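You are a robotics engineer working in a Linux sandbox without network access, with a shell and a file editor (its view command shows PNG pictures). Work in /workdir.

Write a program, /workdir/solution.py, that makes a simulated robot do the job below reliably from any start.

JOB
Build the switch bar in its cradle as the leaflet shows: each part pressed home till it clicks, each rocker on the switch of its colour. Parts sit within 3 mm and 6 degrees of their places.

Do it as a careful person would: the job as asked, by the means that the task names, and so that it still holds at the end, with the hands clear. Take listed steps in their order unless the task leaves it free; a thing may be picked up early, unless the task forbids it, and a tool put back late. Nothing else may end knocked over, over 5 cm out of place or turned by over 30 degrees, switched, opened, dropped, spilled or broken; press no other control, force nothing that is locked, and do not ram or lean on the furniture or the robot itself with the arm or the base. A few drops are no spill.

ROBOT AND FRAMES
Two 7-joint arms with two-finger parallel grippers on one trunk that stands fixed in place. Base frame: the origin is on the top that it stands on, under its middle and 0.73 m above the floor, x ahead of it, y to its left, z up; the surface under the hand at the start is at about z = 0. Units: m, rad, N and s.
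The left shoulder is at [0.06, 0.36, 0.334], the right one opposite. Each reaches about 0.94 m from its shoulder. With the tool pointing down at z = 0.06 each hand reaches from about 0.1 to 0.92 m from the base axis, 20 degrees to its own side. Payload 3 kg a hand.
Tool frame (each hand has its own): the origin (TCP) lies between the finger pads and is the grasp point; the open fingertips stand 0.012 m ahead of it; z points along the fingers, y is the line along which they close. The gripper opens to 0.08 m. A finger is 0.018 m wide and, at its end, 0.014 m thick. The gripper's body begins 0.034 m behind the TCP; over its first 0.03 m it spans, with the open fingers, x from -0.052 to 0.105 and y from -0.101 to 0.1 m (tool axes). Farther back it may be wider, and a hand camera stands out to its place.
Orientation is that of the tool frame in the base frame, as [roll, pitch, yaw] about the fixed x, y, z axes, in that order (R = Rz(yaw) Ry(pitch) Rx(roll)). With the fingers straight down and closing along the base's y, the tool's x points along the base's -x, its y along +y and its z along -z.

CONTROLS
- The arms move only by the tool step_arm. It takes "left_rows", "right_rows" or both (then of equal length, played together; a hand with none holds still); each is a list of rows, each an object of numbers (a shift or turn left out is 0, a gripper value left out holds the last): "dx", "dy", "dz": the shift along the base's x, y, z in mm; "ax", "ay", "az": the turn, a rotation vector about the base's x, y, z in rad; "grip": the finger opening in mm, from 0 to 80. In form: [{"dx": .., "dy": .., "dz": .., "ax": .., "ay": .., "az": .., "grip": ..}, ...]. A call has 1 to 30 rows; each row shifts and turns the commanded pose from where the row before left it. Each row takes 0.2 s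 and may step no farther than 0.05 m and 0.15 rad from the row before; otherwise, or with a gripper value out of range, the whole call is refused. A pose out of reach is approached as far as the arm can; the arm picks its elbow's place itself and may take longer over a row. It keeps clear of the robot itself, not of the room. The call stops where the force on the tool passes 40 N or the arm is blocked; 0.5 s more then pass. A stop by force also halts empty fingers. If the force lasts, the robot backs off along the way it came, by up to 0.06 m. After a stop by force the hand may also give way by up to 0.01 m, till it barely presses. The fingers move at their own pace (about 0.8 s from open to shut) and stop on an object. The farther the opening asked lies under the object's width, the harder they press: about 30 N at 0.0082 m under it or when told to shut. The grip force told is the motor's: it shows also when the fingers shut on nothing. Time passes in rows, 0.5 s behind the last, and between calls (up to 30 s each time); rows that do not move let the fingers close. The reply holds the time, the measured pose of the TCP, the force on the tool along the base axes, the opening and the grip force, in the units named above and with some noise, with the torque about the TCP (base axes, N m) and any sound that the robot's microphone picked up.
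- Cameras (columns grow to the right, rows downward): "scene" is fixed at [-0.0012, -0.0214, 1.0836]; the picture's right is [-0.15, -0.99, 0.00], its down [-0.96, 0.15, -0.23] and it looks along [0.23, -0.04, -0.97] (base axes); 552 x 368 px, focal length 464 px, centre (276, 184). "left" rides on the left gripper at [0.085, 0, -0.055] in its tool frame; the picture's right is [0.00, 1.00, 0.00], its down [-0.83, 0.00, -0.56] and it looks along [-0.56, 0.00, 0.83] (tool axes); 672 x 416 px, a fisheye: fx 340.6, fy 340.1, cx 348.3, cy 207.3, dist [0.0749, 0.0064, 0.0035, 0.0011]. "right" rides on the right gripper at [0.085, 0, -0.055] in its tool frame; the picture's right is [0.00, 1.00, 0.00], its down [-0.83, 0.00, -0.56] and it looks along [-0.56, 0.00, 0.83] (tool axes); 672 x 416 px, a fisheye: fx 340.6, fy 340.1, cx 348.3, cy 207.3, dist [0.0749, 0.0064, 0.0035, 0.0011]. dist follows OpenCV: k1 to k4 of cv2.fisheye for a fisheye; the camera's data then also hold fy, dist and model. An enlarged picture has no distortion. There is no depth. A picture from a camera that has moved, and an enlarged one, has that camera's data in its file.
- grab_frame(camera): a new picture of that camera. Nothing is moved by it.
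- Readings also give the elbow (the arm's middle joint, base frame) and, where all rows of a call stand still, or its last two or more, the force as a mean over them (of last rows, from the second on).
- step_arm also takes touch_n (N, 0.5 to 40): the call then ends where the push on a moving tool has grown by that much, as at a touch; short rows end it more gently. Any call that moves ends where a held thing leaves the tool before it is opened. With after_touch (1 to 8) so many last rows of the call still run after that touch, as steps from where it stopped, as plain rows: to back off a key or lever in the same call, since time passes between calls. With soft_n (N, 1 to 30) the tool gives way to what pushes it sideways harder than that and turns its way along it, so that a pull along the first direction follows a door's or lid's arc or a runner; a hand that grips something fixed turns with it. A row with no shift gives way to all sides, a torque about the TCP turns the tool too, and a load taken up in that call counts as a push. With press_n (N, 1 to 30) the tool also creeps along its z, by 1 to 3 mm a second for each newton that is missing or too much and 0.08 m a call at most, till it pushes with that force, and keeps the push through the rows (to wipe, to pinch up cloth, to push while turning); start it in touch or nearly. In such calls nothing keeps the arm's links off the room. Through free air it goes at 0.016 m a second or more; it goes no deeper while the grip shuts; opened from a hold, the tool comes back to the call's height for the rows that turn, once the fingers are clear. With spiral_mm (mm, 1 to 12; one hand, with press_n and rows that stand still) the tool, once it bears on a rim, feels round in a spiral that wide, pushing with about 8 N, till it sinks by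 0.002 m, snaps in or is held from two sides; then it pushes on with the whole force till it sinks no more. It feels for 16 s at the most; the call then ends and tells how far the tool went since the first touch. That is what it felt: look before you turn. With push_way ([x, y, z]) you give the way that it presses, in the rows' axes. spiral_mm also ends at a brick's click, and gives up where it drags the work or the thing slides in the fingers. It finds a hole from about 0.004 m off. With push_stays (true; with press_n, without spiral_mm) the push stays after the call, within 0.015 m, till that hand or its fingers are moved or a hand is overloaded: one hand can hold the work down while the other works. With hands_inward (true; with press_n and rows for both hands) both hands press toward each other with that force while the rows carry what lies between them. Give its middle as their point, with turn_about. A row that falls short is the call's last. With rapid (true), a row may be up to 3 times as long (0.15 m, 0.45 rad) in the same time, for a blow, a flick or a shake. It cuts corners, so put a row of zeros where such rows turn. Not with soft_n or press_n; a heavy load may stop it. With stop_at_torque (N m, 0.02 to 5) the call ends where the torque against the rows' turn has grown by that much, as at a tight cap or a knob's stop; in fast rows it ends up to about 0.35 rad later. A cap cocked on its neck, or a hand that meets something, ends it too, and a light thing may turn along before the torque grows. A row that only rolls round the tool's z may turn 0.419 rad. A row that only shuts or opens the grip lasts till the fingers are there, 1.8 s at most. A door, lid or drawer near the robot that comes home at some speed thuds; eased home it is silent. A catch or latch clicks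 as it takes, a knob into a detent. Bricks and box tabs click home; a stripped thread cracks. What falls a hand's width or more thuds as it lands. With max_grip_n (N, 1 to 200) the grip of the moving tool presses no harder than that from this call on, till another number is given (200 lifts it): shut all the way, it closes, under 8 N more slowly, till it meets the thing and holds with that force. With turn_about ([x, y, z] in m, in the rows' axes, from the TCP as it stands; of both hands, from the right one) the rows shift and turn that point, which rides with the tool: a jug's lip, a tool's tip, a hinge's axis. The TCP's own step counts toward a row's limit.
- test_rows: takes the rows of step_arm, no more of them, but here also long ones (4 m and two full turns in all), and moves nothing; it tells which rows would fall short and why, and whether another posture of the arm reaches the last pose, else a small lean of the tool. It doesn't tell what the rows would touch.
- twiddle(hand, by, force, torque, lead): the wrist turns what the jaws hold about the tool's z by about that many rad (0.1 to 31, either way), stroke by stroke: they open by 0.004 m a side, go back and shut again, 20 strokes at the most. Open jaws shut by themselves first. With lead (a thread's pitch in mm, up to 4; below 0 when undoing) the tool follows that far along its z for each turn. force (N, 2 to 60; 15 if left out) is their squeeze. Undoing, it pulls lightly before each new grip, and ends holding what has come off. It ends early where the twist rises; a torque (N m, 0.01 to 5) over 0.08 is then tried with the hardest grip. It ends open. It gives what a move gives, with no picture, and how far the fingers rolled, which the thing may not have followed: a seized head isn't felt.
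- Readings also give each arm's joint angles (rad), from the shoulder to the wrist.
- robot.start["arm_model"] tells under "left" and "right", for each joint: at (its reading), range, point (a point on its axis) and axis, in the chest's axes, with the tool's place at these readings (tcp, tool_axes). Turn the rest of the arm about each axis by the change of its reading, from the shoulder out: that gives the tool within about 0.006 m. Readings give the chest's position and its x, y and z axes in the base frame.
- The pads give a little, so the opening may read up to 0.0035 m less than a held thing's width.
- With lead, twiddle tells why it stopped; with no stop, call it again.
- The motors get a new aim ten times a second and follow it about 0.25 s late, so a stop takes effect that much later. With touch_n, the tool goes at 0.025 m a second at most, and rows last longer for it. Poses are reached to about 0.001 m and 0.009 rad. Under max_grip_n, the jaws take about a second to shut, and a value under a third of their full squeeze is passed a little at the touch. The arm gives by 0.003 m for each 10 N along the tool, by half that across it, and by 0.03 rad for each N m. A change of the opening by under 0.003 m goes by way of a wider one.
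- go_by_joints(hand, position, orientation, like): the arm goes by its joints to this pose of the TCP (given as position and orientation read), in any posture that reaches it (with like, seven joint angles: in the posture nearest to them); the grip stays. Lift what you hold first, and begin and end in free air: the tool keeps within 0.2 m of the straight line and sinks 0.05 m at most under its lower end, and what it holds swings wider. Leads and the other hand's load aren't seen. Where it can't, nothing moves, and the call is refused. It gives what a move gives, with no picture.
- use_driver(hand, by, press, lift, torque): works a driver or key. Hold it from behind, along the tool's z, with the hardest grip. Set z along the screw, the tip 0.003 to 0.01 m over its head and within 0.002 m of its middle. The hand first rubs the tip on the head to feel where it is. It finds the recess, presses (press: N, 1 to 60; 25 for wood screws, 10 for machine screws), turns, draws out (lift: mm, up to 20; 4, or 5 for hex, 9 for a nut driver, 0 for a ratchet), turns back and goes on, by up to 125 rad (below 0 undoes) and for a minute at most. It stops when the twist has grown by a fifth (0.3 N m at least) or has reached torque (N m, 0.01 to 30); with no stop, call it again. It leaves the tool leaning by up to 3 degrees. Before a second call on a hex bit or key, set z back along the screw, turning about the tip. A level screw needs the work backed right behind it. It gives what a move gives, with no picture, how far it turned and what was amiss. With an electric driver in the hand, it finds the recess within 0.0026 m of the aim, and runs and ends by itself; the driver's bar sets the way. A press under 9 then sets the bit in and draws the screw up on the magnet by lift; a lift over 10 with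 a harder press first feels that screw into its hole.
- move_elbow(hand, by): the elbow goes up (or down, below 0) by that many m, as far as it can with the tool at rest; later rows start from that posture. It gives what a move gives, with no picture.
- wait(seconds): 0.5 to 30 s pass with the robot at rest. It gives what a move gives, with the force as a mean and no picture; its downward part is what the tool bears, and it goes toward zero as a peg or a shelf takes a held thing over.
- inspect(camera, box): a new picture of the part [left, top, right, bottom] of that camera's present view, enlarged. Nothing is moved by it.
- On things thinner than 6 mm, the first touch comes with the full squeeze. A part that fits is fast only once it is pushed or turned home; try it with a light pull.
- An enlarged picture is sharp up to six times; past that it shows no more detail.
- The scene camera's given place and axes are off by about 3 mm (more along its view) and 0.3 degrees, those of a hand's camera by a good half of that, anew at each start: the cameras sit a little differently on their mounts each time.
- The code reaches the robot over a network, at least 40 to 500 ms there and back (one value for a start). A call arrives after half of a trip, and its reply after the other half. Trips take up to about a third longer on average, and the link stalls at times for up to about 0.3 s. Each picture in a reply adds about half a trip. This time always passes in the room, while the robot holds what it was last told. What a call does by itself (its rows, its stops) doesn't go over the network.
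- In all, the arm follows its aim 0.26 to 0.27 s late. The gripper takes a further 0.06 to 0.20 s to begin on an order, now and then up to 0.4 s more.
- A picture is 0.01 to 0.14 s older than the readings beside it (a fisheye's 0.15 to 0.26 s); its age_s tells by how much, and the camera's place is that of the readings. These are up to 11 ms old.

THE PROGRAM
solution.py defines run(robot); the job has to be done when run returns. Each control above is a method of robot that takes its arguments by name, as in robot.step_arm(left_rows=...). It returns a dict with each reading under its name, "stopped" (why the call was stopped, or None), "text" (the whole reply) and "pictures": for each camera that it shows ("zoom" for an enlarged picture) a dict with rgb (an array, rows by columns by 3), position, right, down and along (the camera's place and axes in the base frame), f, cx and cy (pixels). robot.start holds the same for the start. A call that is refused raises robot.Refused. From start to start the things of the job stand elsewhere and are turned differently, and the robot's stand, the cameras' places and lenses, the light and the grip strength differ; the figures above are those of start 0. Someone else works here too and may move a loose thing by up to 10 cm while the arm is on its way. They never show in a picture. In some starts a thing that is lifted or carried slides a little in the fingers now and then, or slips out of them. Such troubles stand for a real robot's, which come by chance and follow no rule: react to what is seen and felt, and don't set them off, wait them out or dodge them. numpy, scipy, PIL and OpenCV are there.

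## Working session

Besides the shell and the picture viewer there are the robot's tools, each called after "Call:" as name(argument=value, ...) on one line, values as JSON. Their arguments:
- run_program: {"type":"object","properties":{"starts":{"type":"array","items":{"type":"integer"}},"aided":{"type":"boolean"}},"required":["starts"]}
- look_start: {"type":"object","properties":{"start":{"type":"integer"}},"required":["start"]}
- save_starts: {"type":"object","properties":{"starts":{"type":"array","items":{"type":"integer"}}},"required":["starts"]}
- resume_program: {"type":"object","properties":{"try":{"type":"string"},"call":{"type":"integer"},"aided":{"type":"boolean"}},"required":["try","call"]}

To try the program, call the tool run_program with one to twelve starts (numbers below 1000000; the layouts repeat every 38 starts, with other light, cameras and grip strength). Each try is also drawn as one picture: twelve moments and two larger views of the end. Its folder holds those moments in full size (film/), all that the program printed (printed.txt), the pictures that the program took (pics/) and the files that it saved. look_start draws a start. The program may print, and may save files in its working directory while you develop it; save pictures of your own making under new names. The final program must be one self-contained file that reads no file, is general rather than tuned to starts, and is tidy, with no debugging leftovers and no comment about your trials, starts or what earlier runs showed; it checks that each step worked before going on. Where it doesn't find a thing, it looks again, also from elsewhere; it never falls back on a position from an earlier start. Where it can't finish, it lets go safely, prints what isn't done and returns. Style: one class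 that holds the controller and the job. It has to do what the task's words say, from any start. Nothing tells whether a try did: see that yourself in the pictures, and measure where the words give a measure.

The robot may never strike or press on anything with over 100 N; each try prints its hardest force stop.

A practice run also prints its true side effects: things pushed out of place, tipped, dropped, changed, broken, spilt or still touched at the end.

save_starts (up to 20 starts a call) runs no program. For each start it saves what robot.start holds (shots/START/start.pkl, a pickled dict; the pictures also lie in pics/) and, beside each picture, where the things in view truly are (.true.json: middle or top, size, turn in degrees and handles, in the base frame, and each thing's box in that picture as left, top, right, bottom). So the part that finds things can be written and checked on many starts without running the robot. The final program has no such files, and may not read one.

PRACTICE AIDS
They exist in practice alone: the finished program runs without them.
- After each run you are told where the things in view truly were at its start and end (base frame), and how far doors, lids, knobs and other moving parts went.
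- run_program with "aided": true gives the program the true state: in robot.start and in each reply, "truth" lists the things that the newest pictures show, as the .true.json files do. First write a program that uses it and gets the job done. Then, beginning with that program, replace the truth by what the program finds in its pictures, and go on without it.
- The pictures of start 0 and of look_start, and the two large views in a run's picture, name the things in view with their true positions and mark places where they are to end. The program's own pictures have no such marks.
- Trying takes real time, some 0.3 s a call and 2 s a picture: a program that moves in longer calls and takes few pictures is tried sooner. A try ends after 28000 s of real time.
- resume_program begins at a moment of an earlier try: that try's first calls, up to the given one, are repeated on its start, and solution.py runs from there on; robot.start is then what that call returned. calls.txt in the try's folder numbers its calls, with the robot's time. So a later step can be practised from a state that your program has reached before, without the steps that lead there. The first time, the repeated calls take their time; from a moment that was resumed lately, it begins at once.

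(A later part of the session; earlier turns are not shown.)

View /workdir/v/a.png

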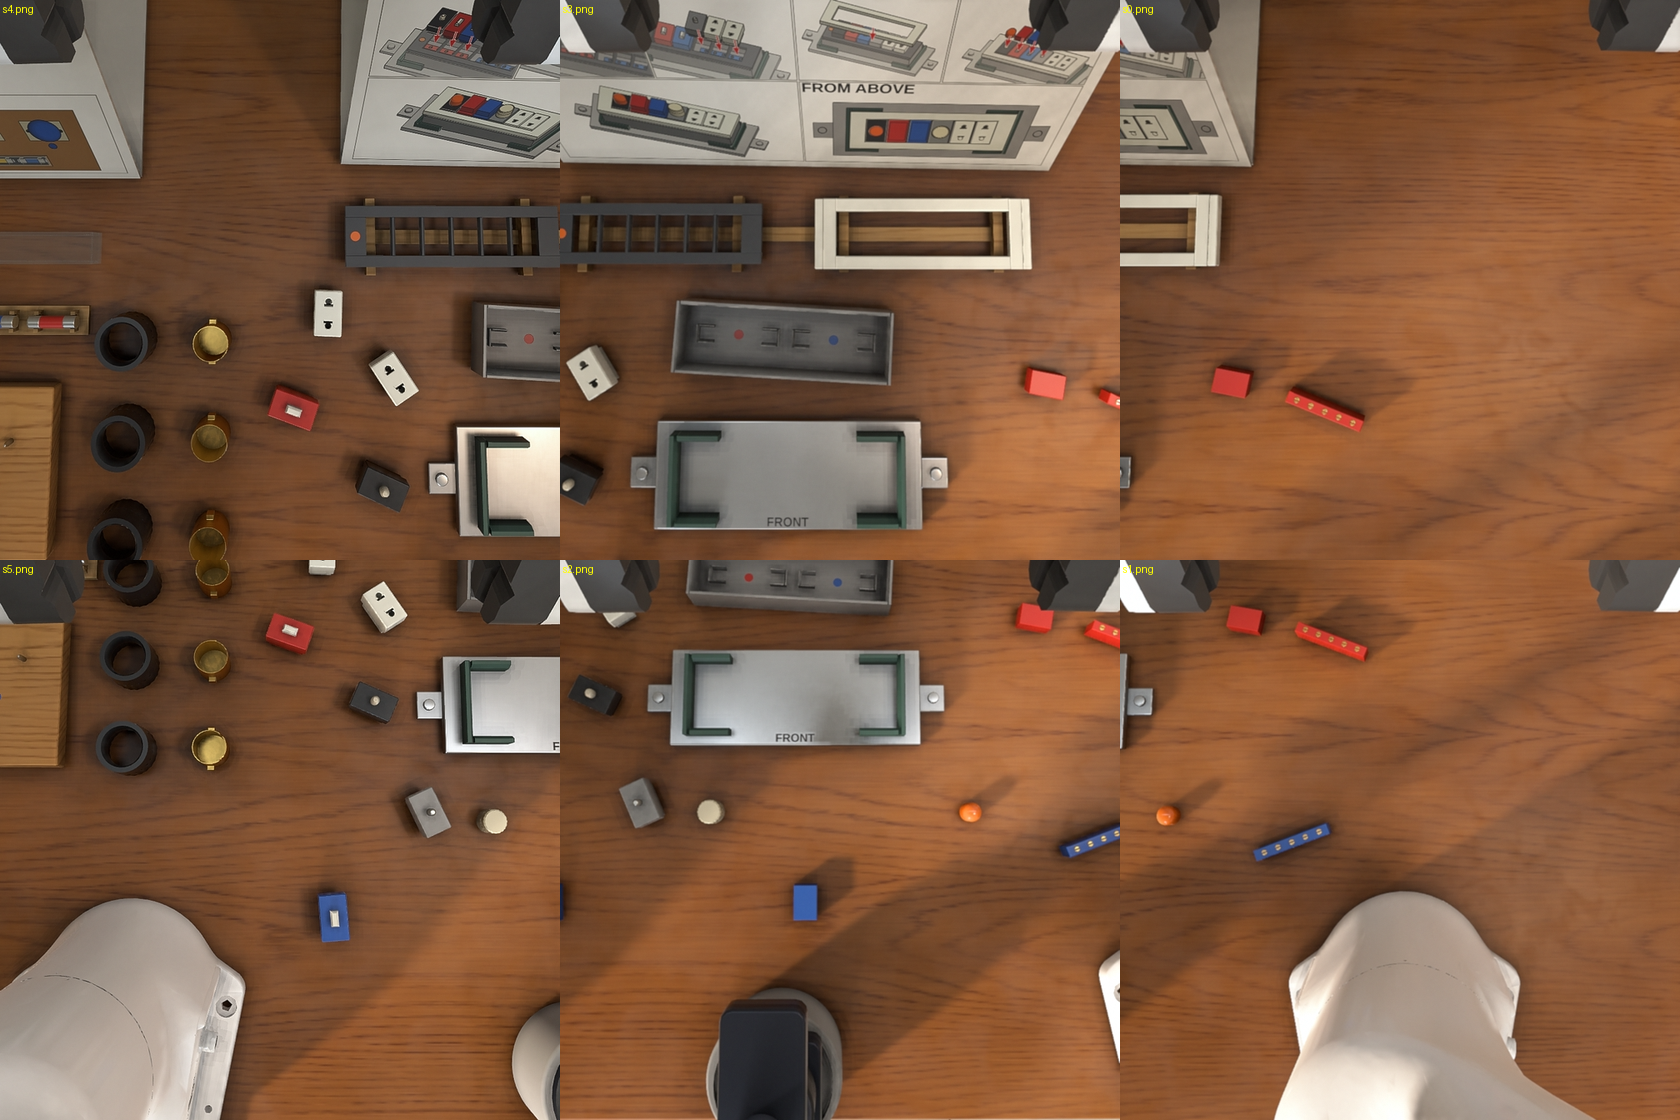

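Call:
run_program(starts=[40,41,42,43,44,45,46,47,48,49,50,51], aided=true)

```text
start 40: the program ran to its end; ended at 30 s after 18 calls; force stops 0; side effects: none; picture: runs/010_start40/film.png
truly, at the start (base frame, m): grey back box middle [0.39, -0.04, 0.013], turned 101.0 degrees; red terminal strip middle [0.151, -0.143, 0.008], turned 98.0 degrees; blue terminal strip middle [0.468, -0.314, 0.008], turned 105.0 degrees; black grid middle [0.482, 0.113, 0.015], turned -90.0 degrees; black pilot module middle [0.168, -0.066, 0.014], turned 116.0 degrees; red switch module middle [0.177, 0.215, 0.013], turned 122.0 degrees; blue switch module middle [0.153, 0.123, 0.013], turned -72.0 degrees; grey dimmer module middle [0.165, 0.051, 0.014], turned -77.0 degrees; white outlet module middle [0.23, 0.064, 0.011], turned 8.0 degrees; white outlet module middle [0.109, -0.03, 0.011], turned -165.0 degrees; white face plate middle [0.482, -0.107, 0.015], turned -90.0 degrees; orange lens middle [0.306, -0.238, 0.007], turned -131.0 degrees; red rocker middle [0.369, -0.238, 0.006], turned 108.0 degrees; blue rocker middle [0.395, -0.168, 0.006], turned 118.0 degrees; cream dimmer knob middle [0.253, -0.198, 0.008], turned -137.0 degrees; switch bar leaflet middle [0.647, 0.013, 0.133], turned -90.0 degrees
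truly, at the end (base frame, m): grey back box middle [0.39, -0.04, 0.013], turned 101.0 degrees; red terminal strip middle [0.151, -0.143, 0.008], turned 98.0 degrees; blue terminal strip middle [0.468, -0.314, 0.008], turned 105.0 degrees; black grid middle [0.482, 0.113, 0.015], turned -90.0 degrees; black pilot module middle [0.168, -0.066, 0.014], turned 116.0 degrees; red switch module middle [0.177, 0.215, 0.013], turned 122.0 degrees; blue switch module middle [0.153, 0.123, 0.013], turned -72.0 degrees; grey dimmer module middle [0.165, 0.051, 0.014], turned -77.0 degrees; white outlet module middle [0.23, 0.064, 0.011], turned 8.0 degrees; white outlet module middle [0.109, -0.03, 0.011], turned -165.0 degrees; white face plate middle [0.482, -0.107, 0.015], turned -90.0 degrees; orange lens middle [0.306, -0.238, 0.007], turned -131.0 degrees; red rocker middle [0.369, -0.238, 0.006], turned 108.0 degrees; blue rocker middle [0.395, -0.168, 0.006], turned 118.0 degrees; cream dimmer knob middle [0.253, -0.198, 0.008], turned -137.0 degrees; blue fuse middle [0.42, 0.475, 0.014], turned -90.0 degrees

start 41: the program ran to its end; ended at 37 s after 18 calls; force stops 0; side effects: none; picture: runs/010_start41/film.png
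truly, at the start (base frame, m): grey back box middle [0.386, -0.082, 0.013], turned 94.0 degrees; red terminal strip middle [0.39, -0.378, 0.008], turned -129.0 degrees; blue terminal strip middle [0.402, -0.261, 0.008], turned 32.0 degrees; black grid middle [0.489, 0.016, 0.015], turned -92.0 degrees; black pilot module middle [0.203, 0.05, 0.014], turned -176.0 degrees; red switch module middle [0.268, 0.066, 0.013], turned -62.0 degrees; blue switch module middle [0.304, 0.133, 0.013], turned -163.0 degrees; grey dimmer module middle [0.111, 0.073, 0.014], turned 179.0 degrees; white outlet module middle [0.544, 0.163, 0.011], turned -109.0 degrees; white outlet module middle [0.351, 0.061, 0.011], turned 112.0 degrees; white face plate middle [0.482, -0.203, 0.015], turned -92.0 degrees; orange lens middle [0.194, -0.209, 0.007], turned 37.0 degrees; red rocker middle [0.169, -0.092, 0.006], turned 54.0 degrees; blue rocker middle [0.158, -0.142, 0.006], turned 126.0 degrees; cream dimmer knob middle [0.332, -0.455, 0.008], turned 129.0 degrees; switch bar leaflet middle [0.64, -0.091, 0.133], turned -89.0 degrees
truly, at the end (base frame, m): grey back box middle [0.386, -0.082, 0.013], turned 94.0 degrees; red terminal strip middle [0.39, -0.378, 0.008], turned -129.0 degrees; blue terminal strip middle [0.402, -0.261, 0.008], turned 32.0 degrees; black grid middle [0.489, 0.016, 0.015], turned -92.0 degrees; black pilot module middle [0.203, 0.05, 0.014], turned -176.0 degrees; red switch module middle [0.268, 0.066, 0.013], turned -62.0 degrees; blue switch module middle [0.304, 0.133, 0.013], turned -163.0 degrees; grey dimmer module middle [0.111, 0.073, 0.014], turned 179.0 degrees; white outlet module middle [0.544, 0.163, 0.011], turned -109.0 degrees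; white outlet module middle [0.351, 0.061, 0.011], turned 112.0 degrees; white face plate middle [0.482, -0.203, 0.015], turned -92.0 degrees; orange lens middle [0.194, -0.209, 0.007], turned 37.0 degrees; red rocker middle [0.169, -0.092, 0.006], turned 54.0 degrees; blue rocker middle [0.158, -0.142, 0.006], turned 126.0 degrees; cream dimmer knob middle [0.332, -0.455, 0.008], turned 129.0 degrees; yellow bulb middle [0.435, 0.51, 0.041], turned -90.0 degrees

start 42: the program ran to its end; ended at 33 s after 18 calls; force stops 0; side effects: none; picture: runs/010_start42/film.png
truly, at the start (base frame, m): grey back box middle [0.394, -0.08, 0.013], turned 95.0 degrees; red terminal strip middle [0.125, -0.215, 0.008], turned -65.0 degrees; blue terminal strip middle [0.417, -0.237, 0.008], turned -46.0 degrees; black grid middle [0.49, 0.1, 0.015], turned -90.0 degrees; black pilot module middle [0.206, 0.113, 0.014], turned -35.0 degrees; red switch module middle [0.261, 0.206, 0.013], turned 96.0 degrees; blue switch module middle [0.119, 0.155, 0.013], turned 28.0 degrees; grey dimmer module middle [0.317, 0.235, 0.014], turned -4.0 degrees; white outlet module middle [0.391, 0.226, 0.011], turned -7.0 degrees; white outlet module middle [0.21, -0.176, 0.011], turned -51.0 degrees; white face plate middle [0.49, -0.12, 0.015], turned -90.0 degrees; red rocker middle [0.329, -0.183, 0.006], turned -20.0 degrees; blue rocker middle [0.331, -0.261, 0.006], turned -30.0 degrees; switch bar leaflet middle [0.636, -0.01, 0.133], turned -90.0 degrees; brass lamp shell middle [0.405, 0.295, 0.013], turned -90.0 degrees; black skirt ring middle [0.405, 0.365, 0.014], turned -90.0 degrees
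truly, at the end (base frame, m): grey back box middle [0.394, -0.08, 0.013], turned 95.0 degrees; red terminal strip middle [0.125, -0.215, 0.008], turned -65.0 degrees; blue terminal strip middle [0.417, -0.237, 0.008], turned -46.0 degrees; black grid middle [0.49, 0.1, 0.015], turned -90.0 degrees; black pilot module middle [0.206, 0.113, 0.014], turned -35.0 degrees; red switch module middle [0.261, 0.206, 0.013], turned 96.0 degrees; blue switch module middle [0.119, 0.155, 0.013], turned 28.0 degrees; grey dimmer module middle [0.317, 0.235, 0.014], turned -4.0 degrees; white outlet module middle [0.391, 0.226, 0.011], turned -7.0 degrees; white outlet module middle [0.21, -0.176, 0.011], turned -51.0 degrees; white face plate middle [0.49, -0.12, 0.015], turned -90.0 degrees; orange lens middle [0.185, 0.032, 0.007], turned -42.0 degrees; red rocker middle [0.329, -0.183, 0.006], turned -20.0 degrees; blue rocker middle [0.331, -0.261, 0.006], turned -30.0 degrees; cream dimmer knob middle [0.194, -0.257, 0.008], turned -25.0 degrees; blue fuse middle [0.42, 0.475, 0.014], turned -90.0 degrees

start 43: the program ran to its end; ended at 30 s after 18 calls; force stops 0; side effects: none; picture: runs/010_start43/film.png
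truly, at the start (base frame, m): grey back box middle [0.405, -0.052, 0.013], turned 98.0 degrees; red terminal strip middle [0.279, -0.318, 0.008], turned 9.0 degrees; blue terminal strip middle [0.306, -0.194, 0.008], turned -116.0 degrees; black grid middle [0.492, 0.085, 0.015], turned -90.0 degrees; black pilot module middle [0.252, 0.241, 0.014], turned 136.0 degrees; red switch module middle [0.33, 0.157, 0.013], turned 154.0 degrees; blue switch module middle [0.447, 0.224, 0.013], turned -108.0 degrees; grey dimmer module middle [0.384, 0.075, 0.014], turned 22.0 degrees; white outlet module middle [0.505, 0.238, 0.011], turned 118.0 degrees; white outlet module middle [0.201, 0.146, 0.011], turned -19.0 degrees; white face plate middle [0.493, -0.135, 0.015], turned -90.0 degrees; orange lens middle [0.221, -0.274, 0.007], turned 169.0 degrees; red rocker middle [0.342, -0.272, 0.006], turned 37.0 degrees; blue rocker middle [0.433, -0.254, 0.006], turned 169.0 degrees; cream dimmer knob middle [0.154, 0.019, 0.008], turned 85.0 degrees; switch bar leaflet middle [0.641, -0.008, 0.133], turned -91.0 degrees
truly, at the end (base frame, m): grey back box middle [0.405, -0.052, 0.013], turned 98.0 degrees; red terminal strip middle [0.279, -0.318, 0.008], turned 9.0 degrees; blue terminal strip middle [0.306, -0.194, 0.008], turned -116.0 degrees; black grid middle [0.492, 0.085, 0.015], turned -90.0 degrees; black pilot module middle [0.252, 0.241, 0.014], turned 136.0 degrees; red switch module middle [0.33, 0.157, 0.013], turned 154.0 degrees; blue switch module middle [0.447, 0.224, 0.013], turned -108.0 degrees; grey dimmer module middle [0.384, 0.075, 0.014], turned 22.0 degrees; white outlet module middle [0.505, 0.238, 0.011], turned 118.0 degrees;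 white outlet module middle [0.201, 0.146, 0.011], turned -19.0 degrees; white face plate middle [0.493, -0.135, 0.015], turned -90.0 degrees; orange lens middle [0.221, -0.274, 0.007], turned 169.0 degrees; red rocker middle [0.342, -0.272, 0.006], turned 37.0 degrees; blue rocker middle [0.433, -0.254, 0.006], turned 169.0 degrees; cream dimmer knob middle [0.154, 0.019, 0.008], turned 85.0 degrees; red fuse middle [0.42, 0.425, 0.014], turned -90.0 degrees

start 44: the program ran to its end; ended at 35 s after 18 calls; force stops 0; side effects: none; picture: runs/010_start44/film.png
truly, at the start (base frame, m): grey back box middle [0.386, -0.064, 0.013], turned -90.0 degrees; red terminal strip middle [0.366, -0.291, 0.008], turned 46.0 degrees; blue terminal strip middle [0.218, -0.013, 0.008], turned -106.0 degrees; black grid middle [0.486, 0.062, 0.015], turned -89.0 degrees; black pilot module middle [0.311, 0.11, 0.014], turned -160.0 degrees; red switch module middle [0.214, -0.111, 0.013], turned 26.0 degrees; blue switch module middle [0.198, 0.083, 0.013], turned 141.0 degrees; grey dimmer module middle [0.07, 0.106, 0.014], turned 119.0 degrees; white outlet module middle [0.463, 0.259, 0.011], turned -85.0 degrees; white outlet module middle [0.314, 0.17, 0.011], turned -154.0 degrees; white face plate middle [0.492, -0.157, 0.015], turned -89.0 degrees; orange lens middle [0.437, -0.342, 0.007], turned 76.0 degrees; red rocker middle [0.148, -0.018, 0.006], turned -7.0 degrees; blue rocker middle [0.144, -0.118, 0.006], turned 29.0 degrees; cream dimmer knob middle [0.39, -0.187, 0.008], turned 71.0 degrees; test board leaflet middle [0.636, 0.52, 0.133], turned -90.0 degrees
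truly, at the end (base frame, m): grey back box middle [0.386, -0.064, 0.013], turned -90.0 degrees; red terminal strip middle [0.366, -0.291, 0.008], turned 46.0 degrees; blue terminal strip middle [0.218, -0.013, 0.008], turned -106.0 degrees; black grid middle [0.486, 0.062, 0.015], turned -89.0 degrees; black pilot module middle [0.311, 0.11, 0.014], turned -160.0 degrees; red switch module middle [0.214, -0.111, 0.013], turned 26.0 degrees; blue switch module middle [0.198, 0.083, 0.013], turned 141.0 degrees; grey dimmer module middle [0.07, 0.106, 0.014], turned 119.0 degrees; white outlet module middle [0.463, 0.259, 0.011], turned -85.0 degrees; white outlet module middle [0.314, 0.17, 0.011], turned -154.0 degrees; white face plate middle [0.492, -0.157, 0.015], turned -89.0 degrees; orange lens middle [0.437, -0.342, 0.007], turned 76.0 degrees; red rocker middle [0.148, -0.018, 0.006], turned -7.0 degrees; blue rocker middle [0.144, -0.118, 0.006], turned 29.0 degrees; cream dimmer knob middle [0.39, -0.187, 0.008], turned 71.0 degrees; yellow bulb middle [0.435, 0.56, 0.041], turned -90.0 degrees

start 45: the program ran to its end; ended at 29 s after 18 calls; force stops 0; side effects: none; picture: runs/010_start45/film.png
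truly, at the start (base frame, m): grey back box middle [0.163, -0.06, 0.013], turned -174.0 degrees; red terminal strip middle [0.251, -0.185, 0.008], turned -20.0 degrees; blue terminal strip middle [0.372, 0.074, 0.008], turned 101.0 degrees; black grid middle [0.49, 0.1, 0.015], turned -90.0 degrees; black pilot module middle [0.116, 0.083, 0.014], turned 0.0 degrees; red switch module middle [0.42, 0.18, 0.013], turned 59.0 degrees; blue switch module middle [0.216, 0.007, 0.013], turned 103.0 degrees; grey dimmer module middle [0.348, -0.135, 0.014], turned 8.0 degrees; white outlet module middle [0.469, 0.256, 0.011], turned 32.0 degrees; white outlet module middle [0.193, 0.058, 0.011], turned 173.0 degrees; white face plate middle [0.49, -0.12, 0.015], turned -90.0 degrees; orange lens middle [0.273, -0.273, 0.007], turned -3.0 degrees; red rocker middle [0.336, -0.271, 0.006], turned -60.0 degrees; blue rocker middle [0.408, -0.053, 0.006], turned -28.0 degrees; cream dimmer knob middle [0.42, -0.136, 0.008], turned -29.0 degrees; switch bar leaflet middle [0.643, -0.026, 0.133], turned -89.0 degrees
truly, at the end (base frame, m): grey back box middle [0.163, -0.06, 0.013], turned -174.0 degrees; red terminal strip middle [0.251, -0.185, 0.008], turned -20.0 degrees; blue terminal strip middle [0.372, 0.074, 0.008], turned 101.0 degrees; black grid middle [0.49, 0.1, 0.015], turned -90.0 degrees; black pilot module middle [0.116, 0.083, 0.014], turned 0.0 degrees; red switch module middle [0.42, 0.18, 0.013], turned 59.0 degrees; blue switch module middle [0.216, 0.007, 0.013], turned 103.0 degrees; grey dimmer module middle [0.348, -0.135, 0.014], turned 8.0 degrees; white outlet module middle [0.469, 0.256, 0.011], turned 32.0 degrees; white outlet module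 middle [0.193, 0.058, 0.011], turned 173.0 degrees; white face plate middle [0.49, -0.12, 0.015], turned -90.0 degrees; orange lens middle [0.273, -0.273, 0.007], turned -3.0 degrees; red rocker middle [0.336, -0.271, 0.006], turned -60.0 degrees; blue rocker middle [0.408, -0.053, 0.006], turned -28.0 degrees; cream dimmer knob middle [0.42, -0.136, 0.008], turned -29.0 degrees; blue fuse middle [0.42, 0.475, 0.014], turned -90.0 degrees

start 46: the program ran to its end; ended at 35 s after 18 calls; force stops 0; side effects: none; picture: runs/010_start46/film.png
truly, at the start (base frame, m): grey back box middle [0.398, 0.001, 0.013], turned -92.0 degrees; red terminal strip middle [0.312, -0.283, 0.008], turned -58.0 degrees; blue terminal strip middle [0.37, -0.365, 0.008], turned 171.0 degrees; black grid middle [0.491, 0.092, 0.015], turned -92.0 degrees; black pilot module middle [0.49, 0.292, 0.014], turned 163.0 degrees; red switch module middle [0.199, -0.022, 0.013], turned 145.0 degrees; blue switch module middle [0.201, -0.082, 0.013], turned 53.0 degrees; grey dimmer module middle [0.203, 0.157, 0.014], turned -172.0 degrees; white outlet module middle [0.387, 0.156, 0.011], turned 91.0 degrees; white face plate middle [0.483, -0.128, 0.015], turned -92.0 degrees; orange lens middle [0.411, -0.135, 0.007], turned 157.0 degrees; red rocker middle [0.391, -0.189, 0.006], turned -129.0 degrees; blue rocker middle [0.304, -0.181, 0.006], turned -90.0 degrees; cream dimmer knob middle [0.145, -0.129, 0.008], turned -39.0 degrees; switch bar leaflet middle [0.639, 0.001, 0.133], turned -91.0 degrees; frame rest middle [0.487, -0.018, 0.005], turned -92.0 degrees
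truly, at the end (base frame, m): grey back box middle [0.398, 0.001, 0.013], turned -92.0 degrees; red terminal strip middle [0.312, -0.283, 0.008], turned -58.0 degrees; blue terminal strip middle [0.37, -0.365, 0.008], turned 171.0 degrees; black grid middle [0.491, 0.092, 0.015], turned -92.0 degrees; black pilot module middle [0.49, 0.292, 0.014], turned 163.0 degrees; red switch module middle [0.199, -0.022, 0.013], turned 145.0 degrees; blue switch module middle [0.201, -0.082, 0.013], turned 53.0 degrees; grey dimmer module middle [0.203, 0.157, 0.014], turned -172.0 degrees; white outlet module middle [0.387, 0.156, 0.011], turned 91.0 degrees; white outlet module middle [0.14, 0.137, 0.011], turned 2.0 degrees; white face plate middle [0.483, -0.128, 0.015], turned -92.0 degrees; orange lens middle [0.411, -0.135, 0.007], turned 157.0 degrees; red rocker middle [0.391, -0.189, 0.006], turned -129.0 degrees; blue rocker middle [0.304, -0.181, 0.006], turned -90.0 degrees; cream dimmer knob middle [0.145, -0.129, 0.008], turned -39.0 degrees; red fuse middle [0.42, 0.425, 0.014], turned -90.0 degrees

start 47: the program ran to its end; ended at 34 s after 18 calls; force stops 0; side effects: none; picture: runs/010_start47/film.png
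truly, at the start (base frame, m): grey back box middle [0.401, -0.187, 0.013], turned -89.0 degrees; red terminal strip middle [0.127, -0.094, 0.008], turned -131.0 degrees; blue terminal strip middle [0.173, -0.199, 0.008], turned 133.0 degrees; black grid middle [0.49, 0.0, 0.015], turned -90.0 degrees; black pilot module middle [0.402, 0.007, 0.014], turned 59.0 degrees; red switch module middle [0.111, 0.006, 0.013], turned -49.0 degrees; blue switch module middle [0.47, 0.123, 0.013], turned 55.0 degrees; grey dimmer module middle [0.464, 0.233, 0.014], turned -155.0 degrees; white outlet module middle [0.387, 0.144, 0.011], turned 54.0 degrees; white outlet module middle [0.393, -0.06, 0.011], turned -42.0 degrees; white face plate middle [0.49, -0.22, 0.015], turned -90.0 degrees; orange lens middle [0.204, -0.34, 0.007], turned 71.0 degrees; red rocker middle [0.329, -0.322, 0.006], turned 139.0 degrees; blue rocker middle [0.191, -0.053, 0.006], turned 100.0 degrees; cream dimmer knob middle [0.473, -0.413, 0.008], turned 85.0 degrees; switch bar leaflet middle [0.644, -0.089, 0.133], turned -89.0 degrees
truly, at the end (base frame, m): grey back box middle [0.401, -0.187, 0.013], turned -89.0 degrees; red terminal strip middle [0.127, -0.094, 0.008], turned -131.0 degrees; blue terminal strip middle [0.173, -0.199, 0.008], turned 133.0 degrees; black grid middle [0.49, 0.0, 0.015], turned -90.0 degrees; black pilot module middle [0.402, 0.007, 0.014], turned 59.0 degrees; red switch module middle [0.111, 0.006, 0.013], turned -49.0 degrees; blue switch module middle [0.47, 0.123, 0.013], turned 55.0 degrees; grey dimmer module middle [0.464, 0.233, 0.014], turned -155.0 degrees; white outlet module middle [0.387, 0.144, 0.011], turned 54.0 degrees; white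 outlet module middle [0.393, -0.06, 0.011], turned -42.0 degrees; white face plate middle [0.49, -0.22, 0.015], turned -90.0 degrees; orange lens middle [0.204, -0.34, 0.007], turned 71.0 degrees; red rocker middle [0.329, -0.322, 0.006], turned 139.0 degrees; blue rocker middle [0.191, -0.053, 0.006], turned 100.0 degrees; cream dimmer knob middle [0.473, -0.413, 0.008], turned 85.0 degrees; yellow bulb middle [0.435, 0.51, 0.041], turned -90.0 degrees

start 48: the program ran to its end; ended at 29 s after 18 calls; force stops 0; side effects: none; picture: runs/010_start48/film.png
truly, at the start (base frame, m): grey back box middle [0.385, 0.048, 0.013], turned -90.0 degrees; red terminal strip middle [0.155, -0.131, 0.008], turned -178.0 degrees; blue terminal strip middle [0.4, -0.199, 0.008], turned -8.0 degrees; black grid middle [0.485, 0.075, 0.015], turned -89.0 degrees; black pilot module middle [0.377, 0.181, 0.014], turned 148.0 degrees; red switch module middle [0.391, -0.129, 0.013], turned 100.0 degrees; blue switch module middle [0.224, -0.01, 0.013], turned 61.0 degrees; white outlet module middle [0.163, -0.035, 0.011], turned -75.0 degrees; white face plate middle [0.49, -0.145, 0.015], turned -89.0 degrees; orange lens middle [0.274, -0.271, 0.007], turned 51.0 degrees; red rocker middle [0.377, -0.341, 0.006], turned 93.0 degrees; blue rocker middle [0.524, -0.305, 0.006], turned 153.0 degrees; cream dimmer knob middle [0.466, -0.347, 0.008], turned -177.0 degrees; switch bar leaflet middle [0.642, -0.014, 0.133], turned -89.0 degrees; brass lamp shell middle [0.405, 0.295, 0.013], turned -90.0 degrees; black skirt ring middle [0.405, 0.365, 0.014], turned -90.0 degrees
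truly, at the end (base frame, m): grey back box middle [0.385, 0.048, 0.013], turned -90.0 degrees; red terminal strip middle [0.155, -0.131, 0.008], turned -178.0 degrees; blue terminal strip middle [0.4, -0.199, 0.008], turned -8.0 degrees; black grid middle [0.485, 0.075, 0.015], turned -89.0 degrees; black pilot module middle [0.377, 0.181, 0.014], turned 148.0 degrees; red switch module middle [0.391, -0.129, 0.013], turned 100.0 degrees; blue switch module middle [0.224, -0.01, 0.013], turned 61.0 degrees; grey dimmer module middle [0.301, 0.222, 0.014], turned -167.0 degrees; white outlet module middle [0.163, -0.035, 0.011], turned -75.0 degrees; white outlet module middle [0.117, 0.169, 0.011], turned 141.0 degrees; white face plate middle [0.49, -0.145, 0.015], turned -89.0 degrees; orange lens middle [0.274, -0.271, 0.007], turned 51.0 degrees; red rocker middle [0.377, -0.341, 0.006], turned 93.0 degrees; blue rocker middle [0.524, -0.305, 0.006], turned 153.0 degrees; cream dimmer knob middle [0.466, -0.347, 0.008], turned -177.0 degrees; red fuse middle [0.42, 0.425, 0.014], turned -90.0 degrees

start 49: the program ran to its end; ended at 29 s after 18 calls; force stops 0; side effects: none; picture: runs/010_start49/film.png
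truly, at the start (base frame, m): grey back box middle [0.322, 0.163, 0.013], turned -71.0 degrees; red terminal strip middle [0.131, -0.135, 0.008], turned 65.0 degrees; blue terminal strip middle [0.258, -0.372, 0.008], turned -76.0 degrees; black grid middle [0.44, 0.1, 0.015], turned -90.0 degrees; black pilot module middle [0.075, 0.13, 0.014], turned 134.0 degrees; red switch module middle [0.347, -0.11, 0.013], turned 111.0 degrees; blue switch module middle [0.223, 0.144, 0.013], turned -72.0 degrees; grey dimmer module middle [0.076, -0.013, 0.014], turned 0.0 degrees; white outlet module middle [0.13, 0.095, 0.011], turned 21.0 degrees; white outlet module middle [0.332, -0.004, 0.011], turned 109.0 degrees; white face plate middle [0.44, -0.12, 0.015], turned -90.0 degrees; orange lens middle [0.461, -0.246, 0.007], turned 121.0 degrees; red rocker middle [0.181, -0.046, 0.006], turned -55.0 degrees; blue rocker middle [0.295, -0.183, 0.006], turned 44.0 degrees; cream dimmer knob middle [0.33, -0.058, 0.008], turned 54.0 degrees; switch bar leaflet middle [0.593, 0.014, 0.133], turned -91.0 degrees
truly, at the end (base frame, m): grey back box middle [0.322, 0.163, 0.013], turned -71.0 degrees; red terminal strip middle [0.131, -0.135, 0.008], turned 65.0 degrees; blue terminal strip middle [0.258, -0.372, 0.008], turned -76.0 degrees; black grid middle [0.44, 0.1, 0.015], turned -90.0 degrees; black pilot module middle [0.075, 0.13, 0.014], turned 134.0 degrees; red switch module middle [0.347, -0.11, 0.013], turned 111.0 degrees; blue switch module middle [0.223, 0.144, 0.013], turned -72.0 degrees; grey dimmer module middle [0.076, -0.013, 0.014], turned 0.0 degrees; white outlet module middle [0.13, 0.095, 0.011], turned 21.0 degrees; white outlet module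 middle [0.332, -0.004, 0.011], turned 109.0 degrees; white face plate middle [0.44, -0.12, 0.015], turned -90.0 degrees; orange lens middle [0.461, -0.246, 0.007], turned 121.0 degrees; red rocker middle [0.181, -0.046, 0.006], turned -55.0 degrees; blue rocker middle [0.295, -0.183, 0.006], turned 44.0 degrees; cream dimmer knob middle [0.33, -0.058, 0.008], turned 54.0 degrees; red fuse middle [0.37, 0.425, 0.014], turned -90.0 degrees

start 50: the program ran to its end; ended at 31 s after 18 calls; force stops 0; side effects: none; picture: runs/010_start50/film.png
truly, at the start (base frame, m): grey back box middle [0.397, -0.076, 0.013], turned 98.0 degrees; red terminal strip middle [0.089, -0.208, 0.008], turned 30.0 degrees; blue terminal strip middle [0.431, -0.224, 0.008], turned 94.0 degrees; black grid middle [0.49, 0.05, 0.015], turned -90.0 degrees; black pilot module middle [0.323, 0.142, 0.014], turned -62.0 degrees; red switch module middle [0.396, 0.094, 0.013], turned 12.0 degrees; blue switch module middle [0.057, 0.205, 0.013], turned -84.0 degrees; grey dimmer module middle [0.12, 0.064, 0.014], turned -65.0 degrees; white outlet module middle [0.231, 0.071, 0.011], turned -48.0 degrees; white outlet module middle [0.175, -0.092, 0.011], turned -159.0 degrees; white face plate middle [0.49, -0.17, 0.015], turned -90.0 degrees; orange lens middle [0.106, -0.066, 0.007], turned 113.0 degrees; red rocker middle [0.173, -0.215, 0.006], turned 165.0 degrees; blue rocker middle [0.366, -0.314, 0.006], turned -153.0 degrees; cream dimmer knob middle [0.267, -0.26, 0.008], turned 130.0 degrees; brass lamp shell middle [0.405, 0.245, 0.013], turned -90.0 degrees
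truly, at the end (base frame, m): grey back box middle [0.397, -0.076, 0.013], turned 98.0 degrees; red terminal strip middle [0.089, -0.208, 0.008], turned 30.0 degrees; blue terminal strip middle [0.431, -0.224, 0.008], turned 94.0 degrees; black grid middle [0.49, 0.05, 0.015], turned -90.0 degrees; black pilot module middle [0.323, 0.142, 0.014], turned -62.0 degrees; red switch module middle [0.396, 0.094, 0.013], turned 12.0 degrees; blue switch module middle [0.057, 0.205, 0.013], turned -84.0 degrees; grey dimmer module middle [0.12, 0.064, 0.014], turned -65.0 degrees; white outlet module middle [0.231, 0.071, 0.011], turned -48.0 degrees; white outlet module middle [0.175, -0.092, 0.011], turned -159.0 degrees; white face plate middle [0.49, -0.17, 0.015], turned -90.0 degrees; orange lens middle [0.106, -0.066, 0.007], turned 113.0 degrees; red rocker middle [0.173, -0.215, 0.006], turned 165.0 degrees; blue rocker middle [0.366, -0.314, 0.006], turned -153.0 degrees; cream dimmer knob middle [0.267, -0.26, 0.008], turned 130.0 degrees; yellow bulb middle [0.435, 0.56, 0.041], turned -90.0 degrees

start 51: the program ran to its end; ended at 36 s after 18 calls; force stops 0; side effects: none; picture: runs/010_start51/film.png
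truly, at the start (base frame, m): grey back box middle [0.397, 0.053, 0.013], turned -87.0 degrees; red terminal strip middle [0.485, -0.24, 0.008], turned 11.0 degrees; blue terminal strip middle [0.157, 0.101, 0.008], turned 171.0 degrees; black grid middle [0.492, 0.161, 0.015], turned -90.0 degrees; black pilot module middle [0.232, 0.049, 0.014], turned 171.0 degrees; red switch module middle [0.147, 0.005, 0.013], turned 160.0 degrees; blue switch module middle [0.515, 0.313, 0.013], turned 43.0 degrees; grey dimmer module middle [0.418, 0.245, 0.014], turned 86.0 degrees; white outlet module middle [0.163, 0.296, 0.011], turned -135.0 degrees; white outlet module middle [0.367, 0.174, 0.011], turned 94.0 degrees; white face plate middle [0.493, -0.059, 0.015], turned -90.0 degrees; orange lens middle [0.227, -0.271, 0.007], turned -159.0 degrees; red rocker middle [0.205, -0.019, 0.006], turned 55.0 degrees; blue rocker middle [0.212, -0.192, 0.006], turned 62.0 degrees; cream dimmer knob middle [0.389, -0.168, 0.008], turned 85.0 degrees; switch bar leaflet middle [0.645, -0.061, 0.133], turned -91.0 degrees
truly, at the end (base frame, m): grey back box middle [0.397, 0.053, 0.013], turned -87.0 degrees; red terminal strip middle [0.485, -0.24, 0.008], turned 11.0 degrees; blue terminal strip middle [0.157, 0.101, 0.008], turned 171.0 degrees; black grid middle [0.492, 0.161, 0.015], turned -90.0 degrees; black pilot module middle [0.232, 0.049, 0.014], turned 171.0 degrees; red switch module middle [0.147, 0.005, 0.013], turned 160.0 degrees; blue switch module middle [0.515, 0.313, 0.013], turned 43.0 degrees; grey dimmer module middle [0.418, 0.245, 0.014], turned 86.0 degrees; white outlet module middle [0.163, 0.296, 0.011], turned -135.0 degrees; white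 outlet module middle [0.367, 0.174, 0.011], turned 94.0 degrees; white face plate middle [0.493, -0.059, 0.015], turned -90.0 degrees; orange lens middle [0.227, -0.271, 0.007], turned -159.0 degrees; red rocker middle [0.205, -0.019, 0.006], turned 55.0 degrees; blue rocker middle [0.212, -0.192, 0.006], turned 62.0 degrees; cream dimmer knob middle [0.389, -0.168, 0.008], turned 85.0 degrees; black skirt ring middle [0.405, 0.415, 0.014], turned -90.0 degrees
```

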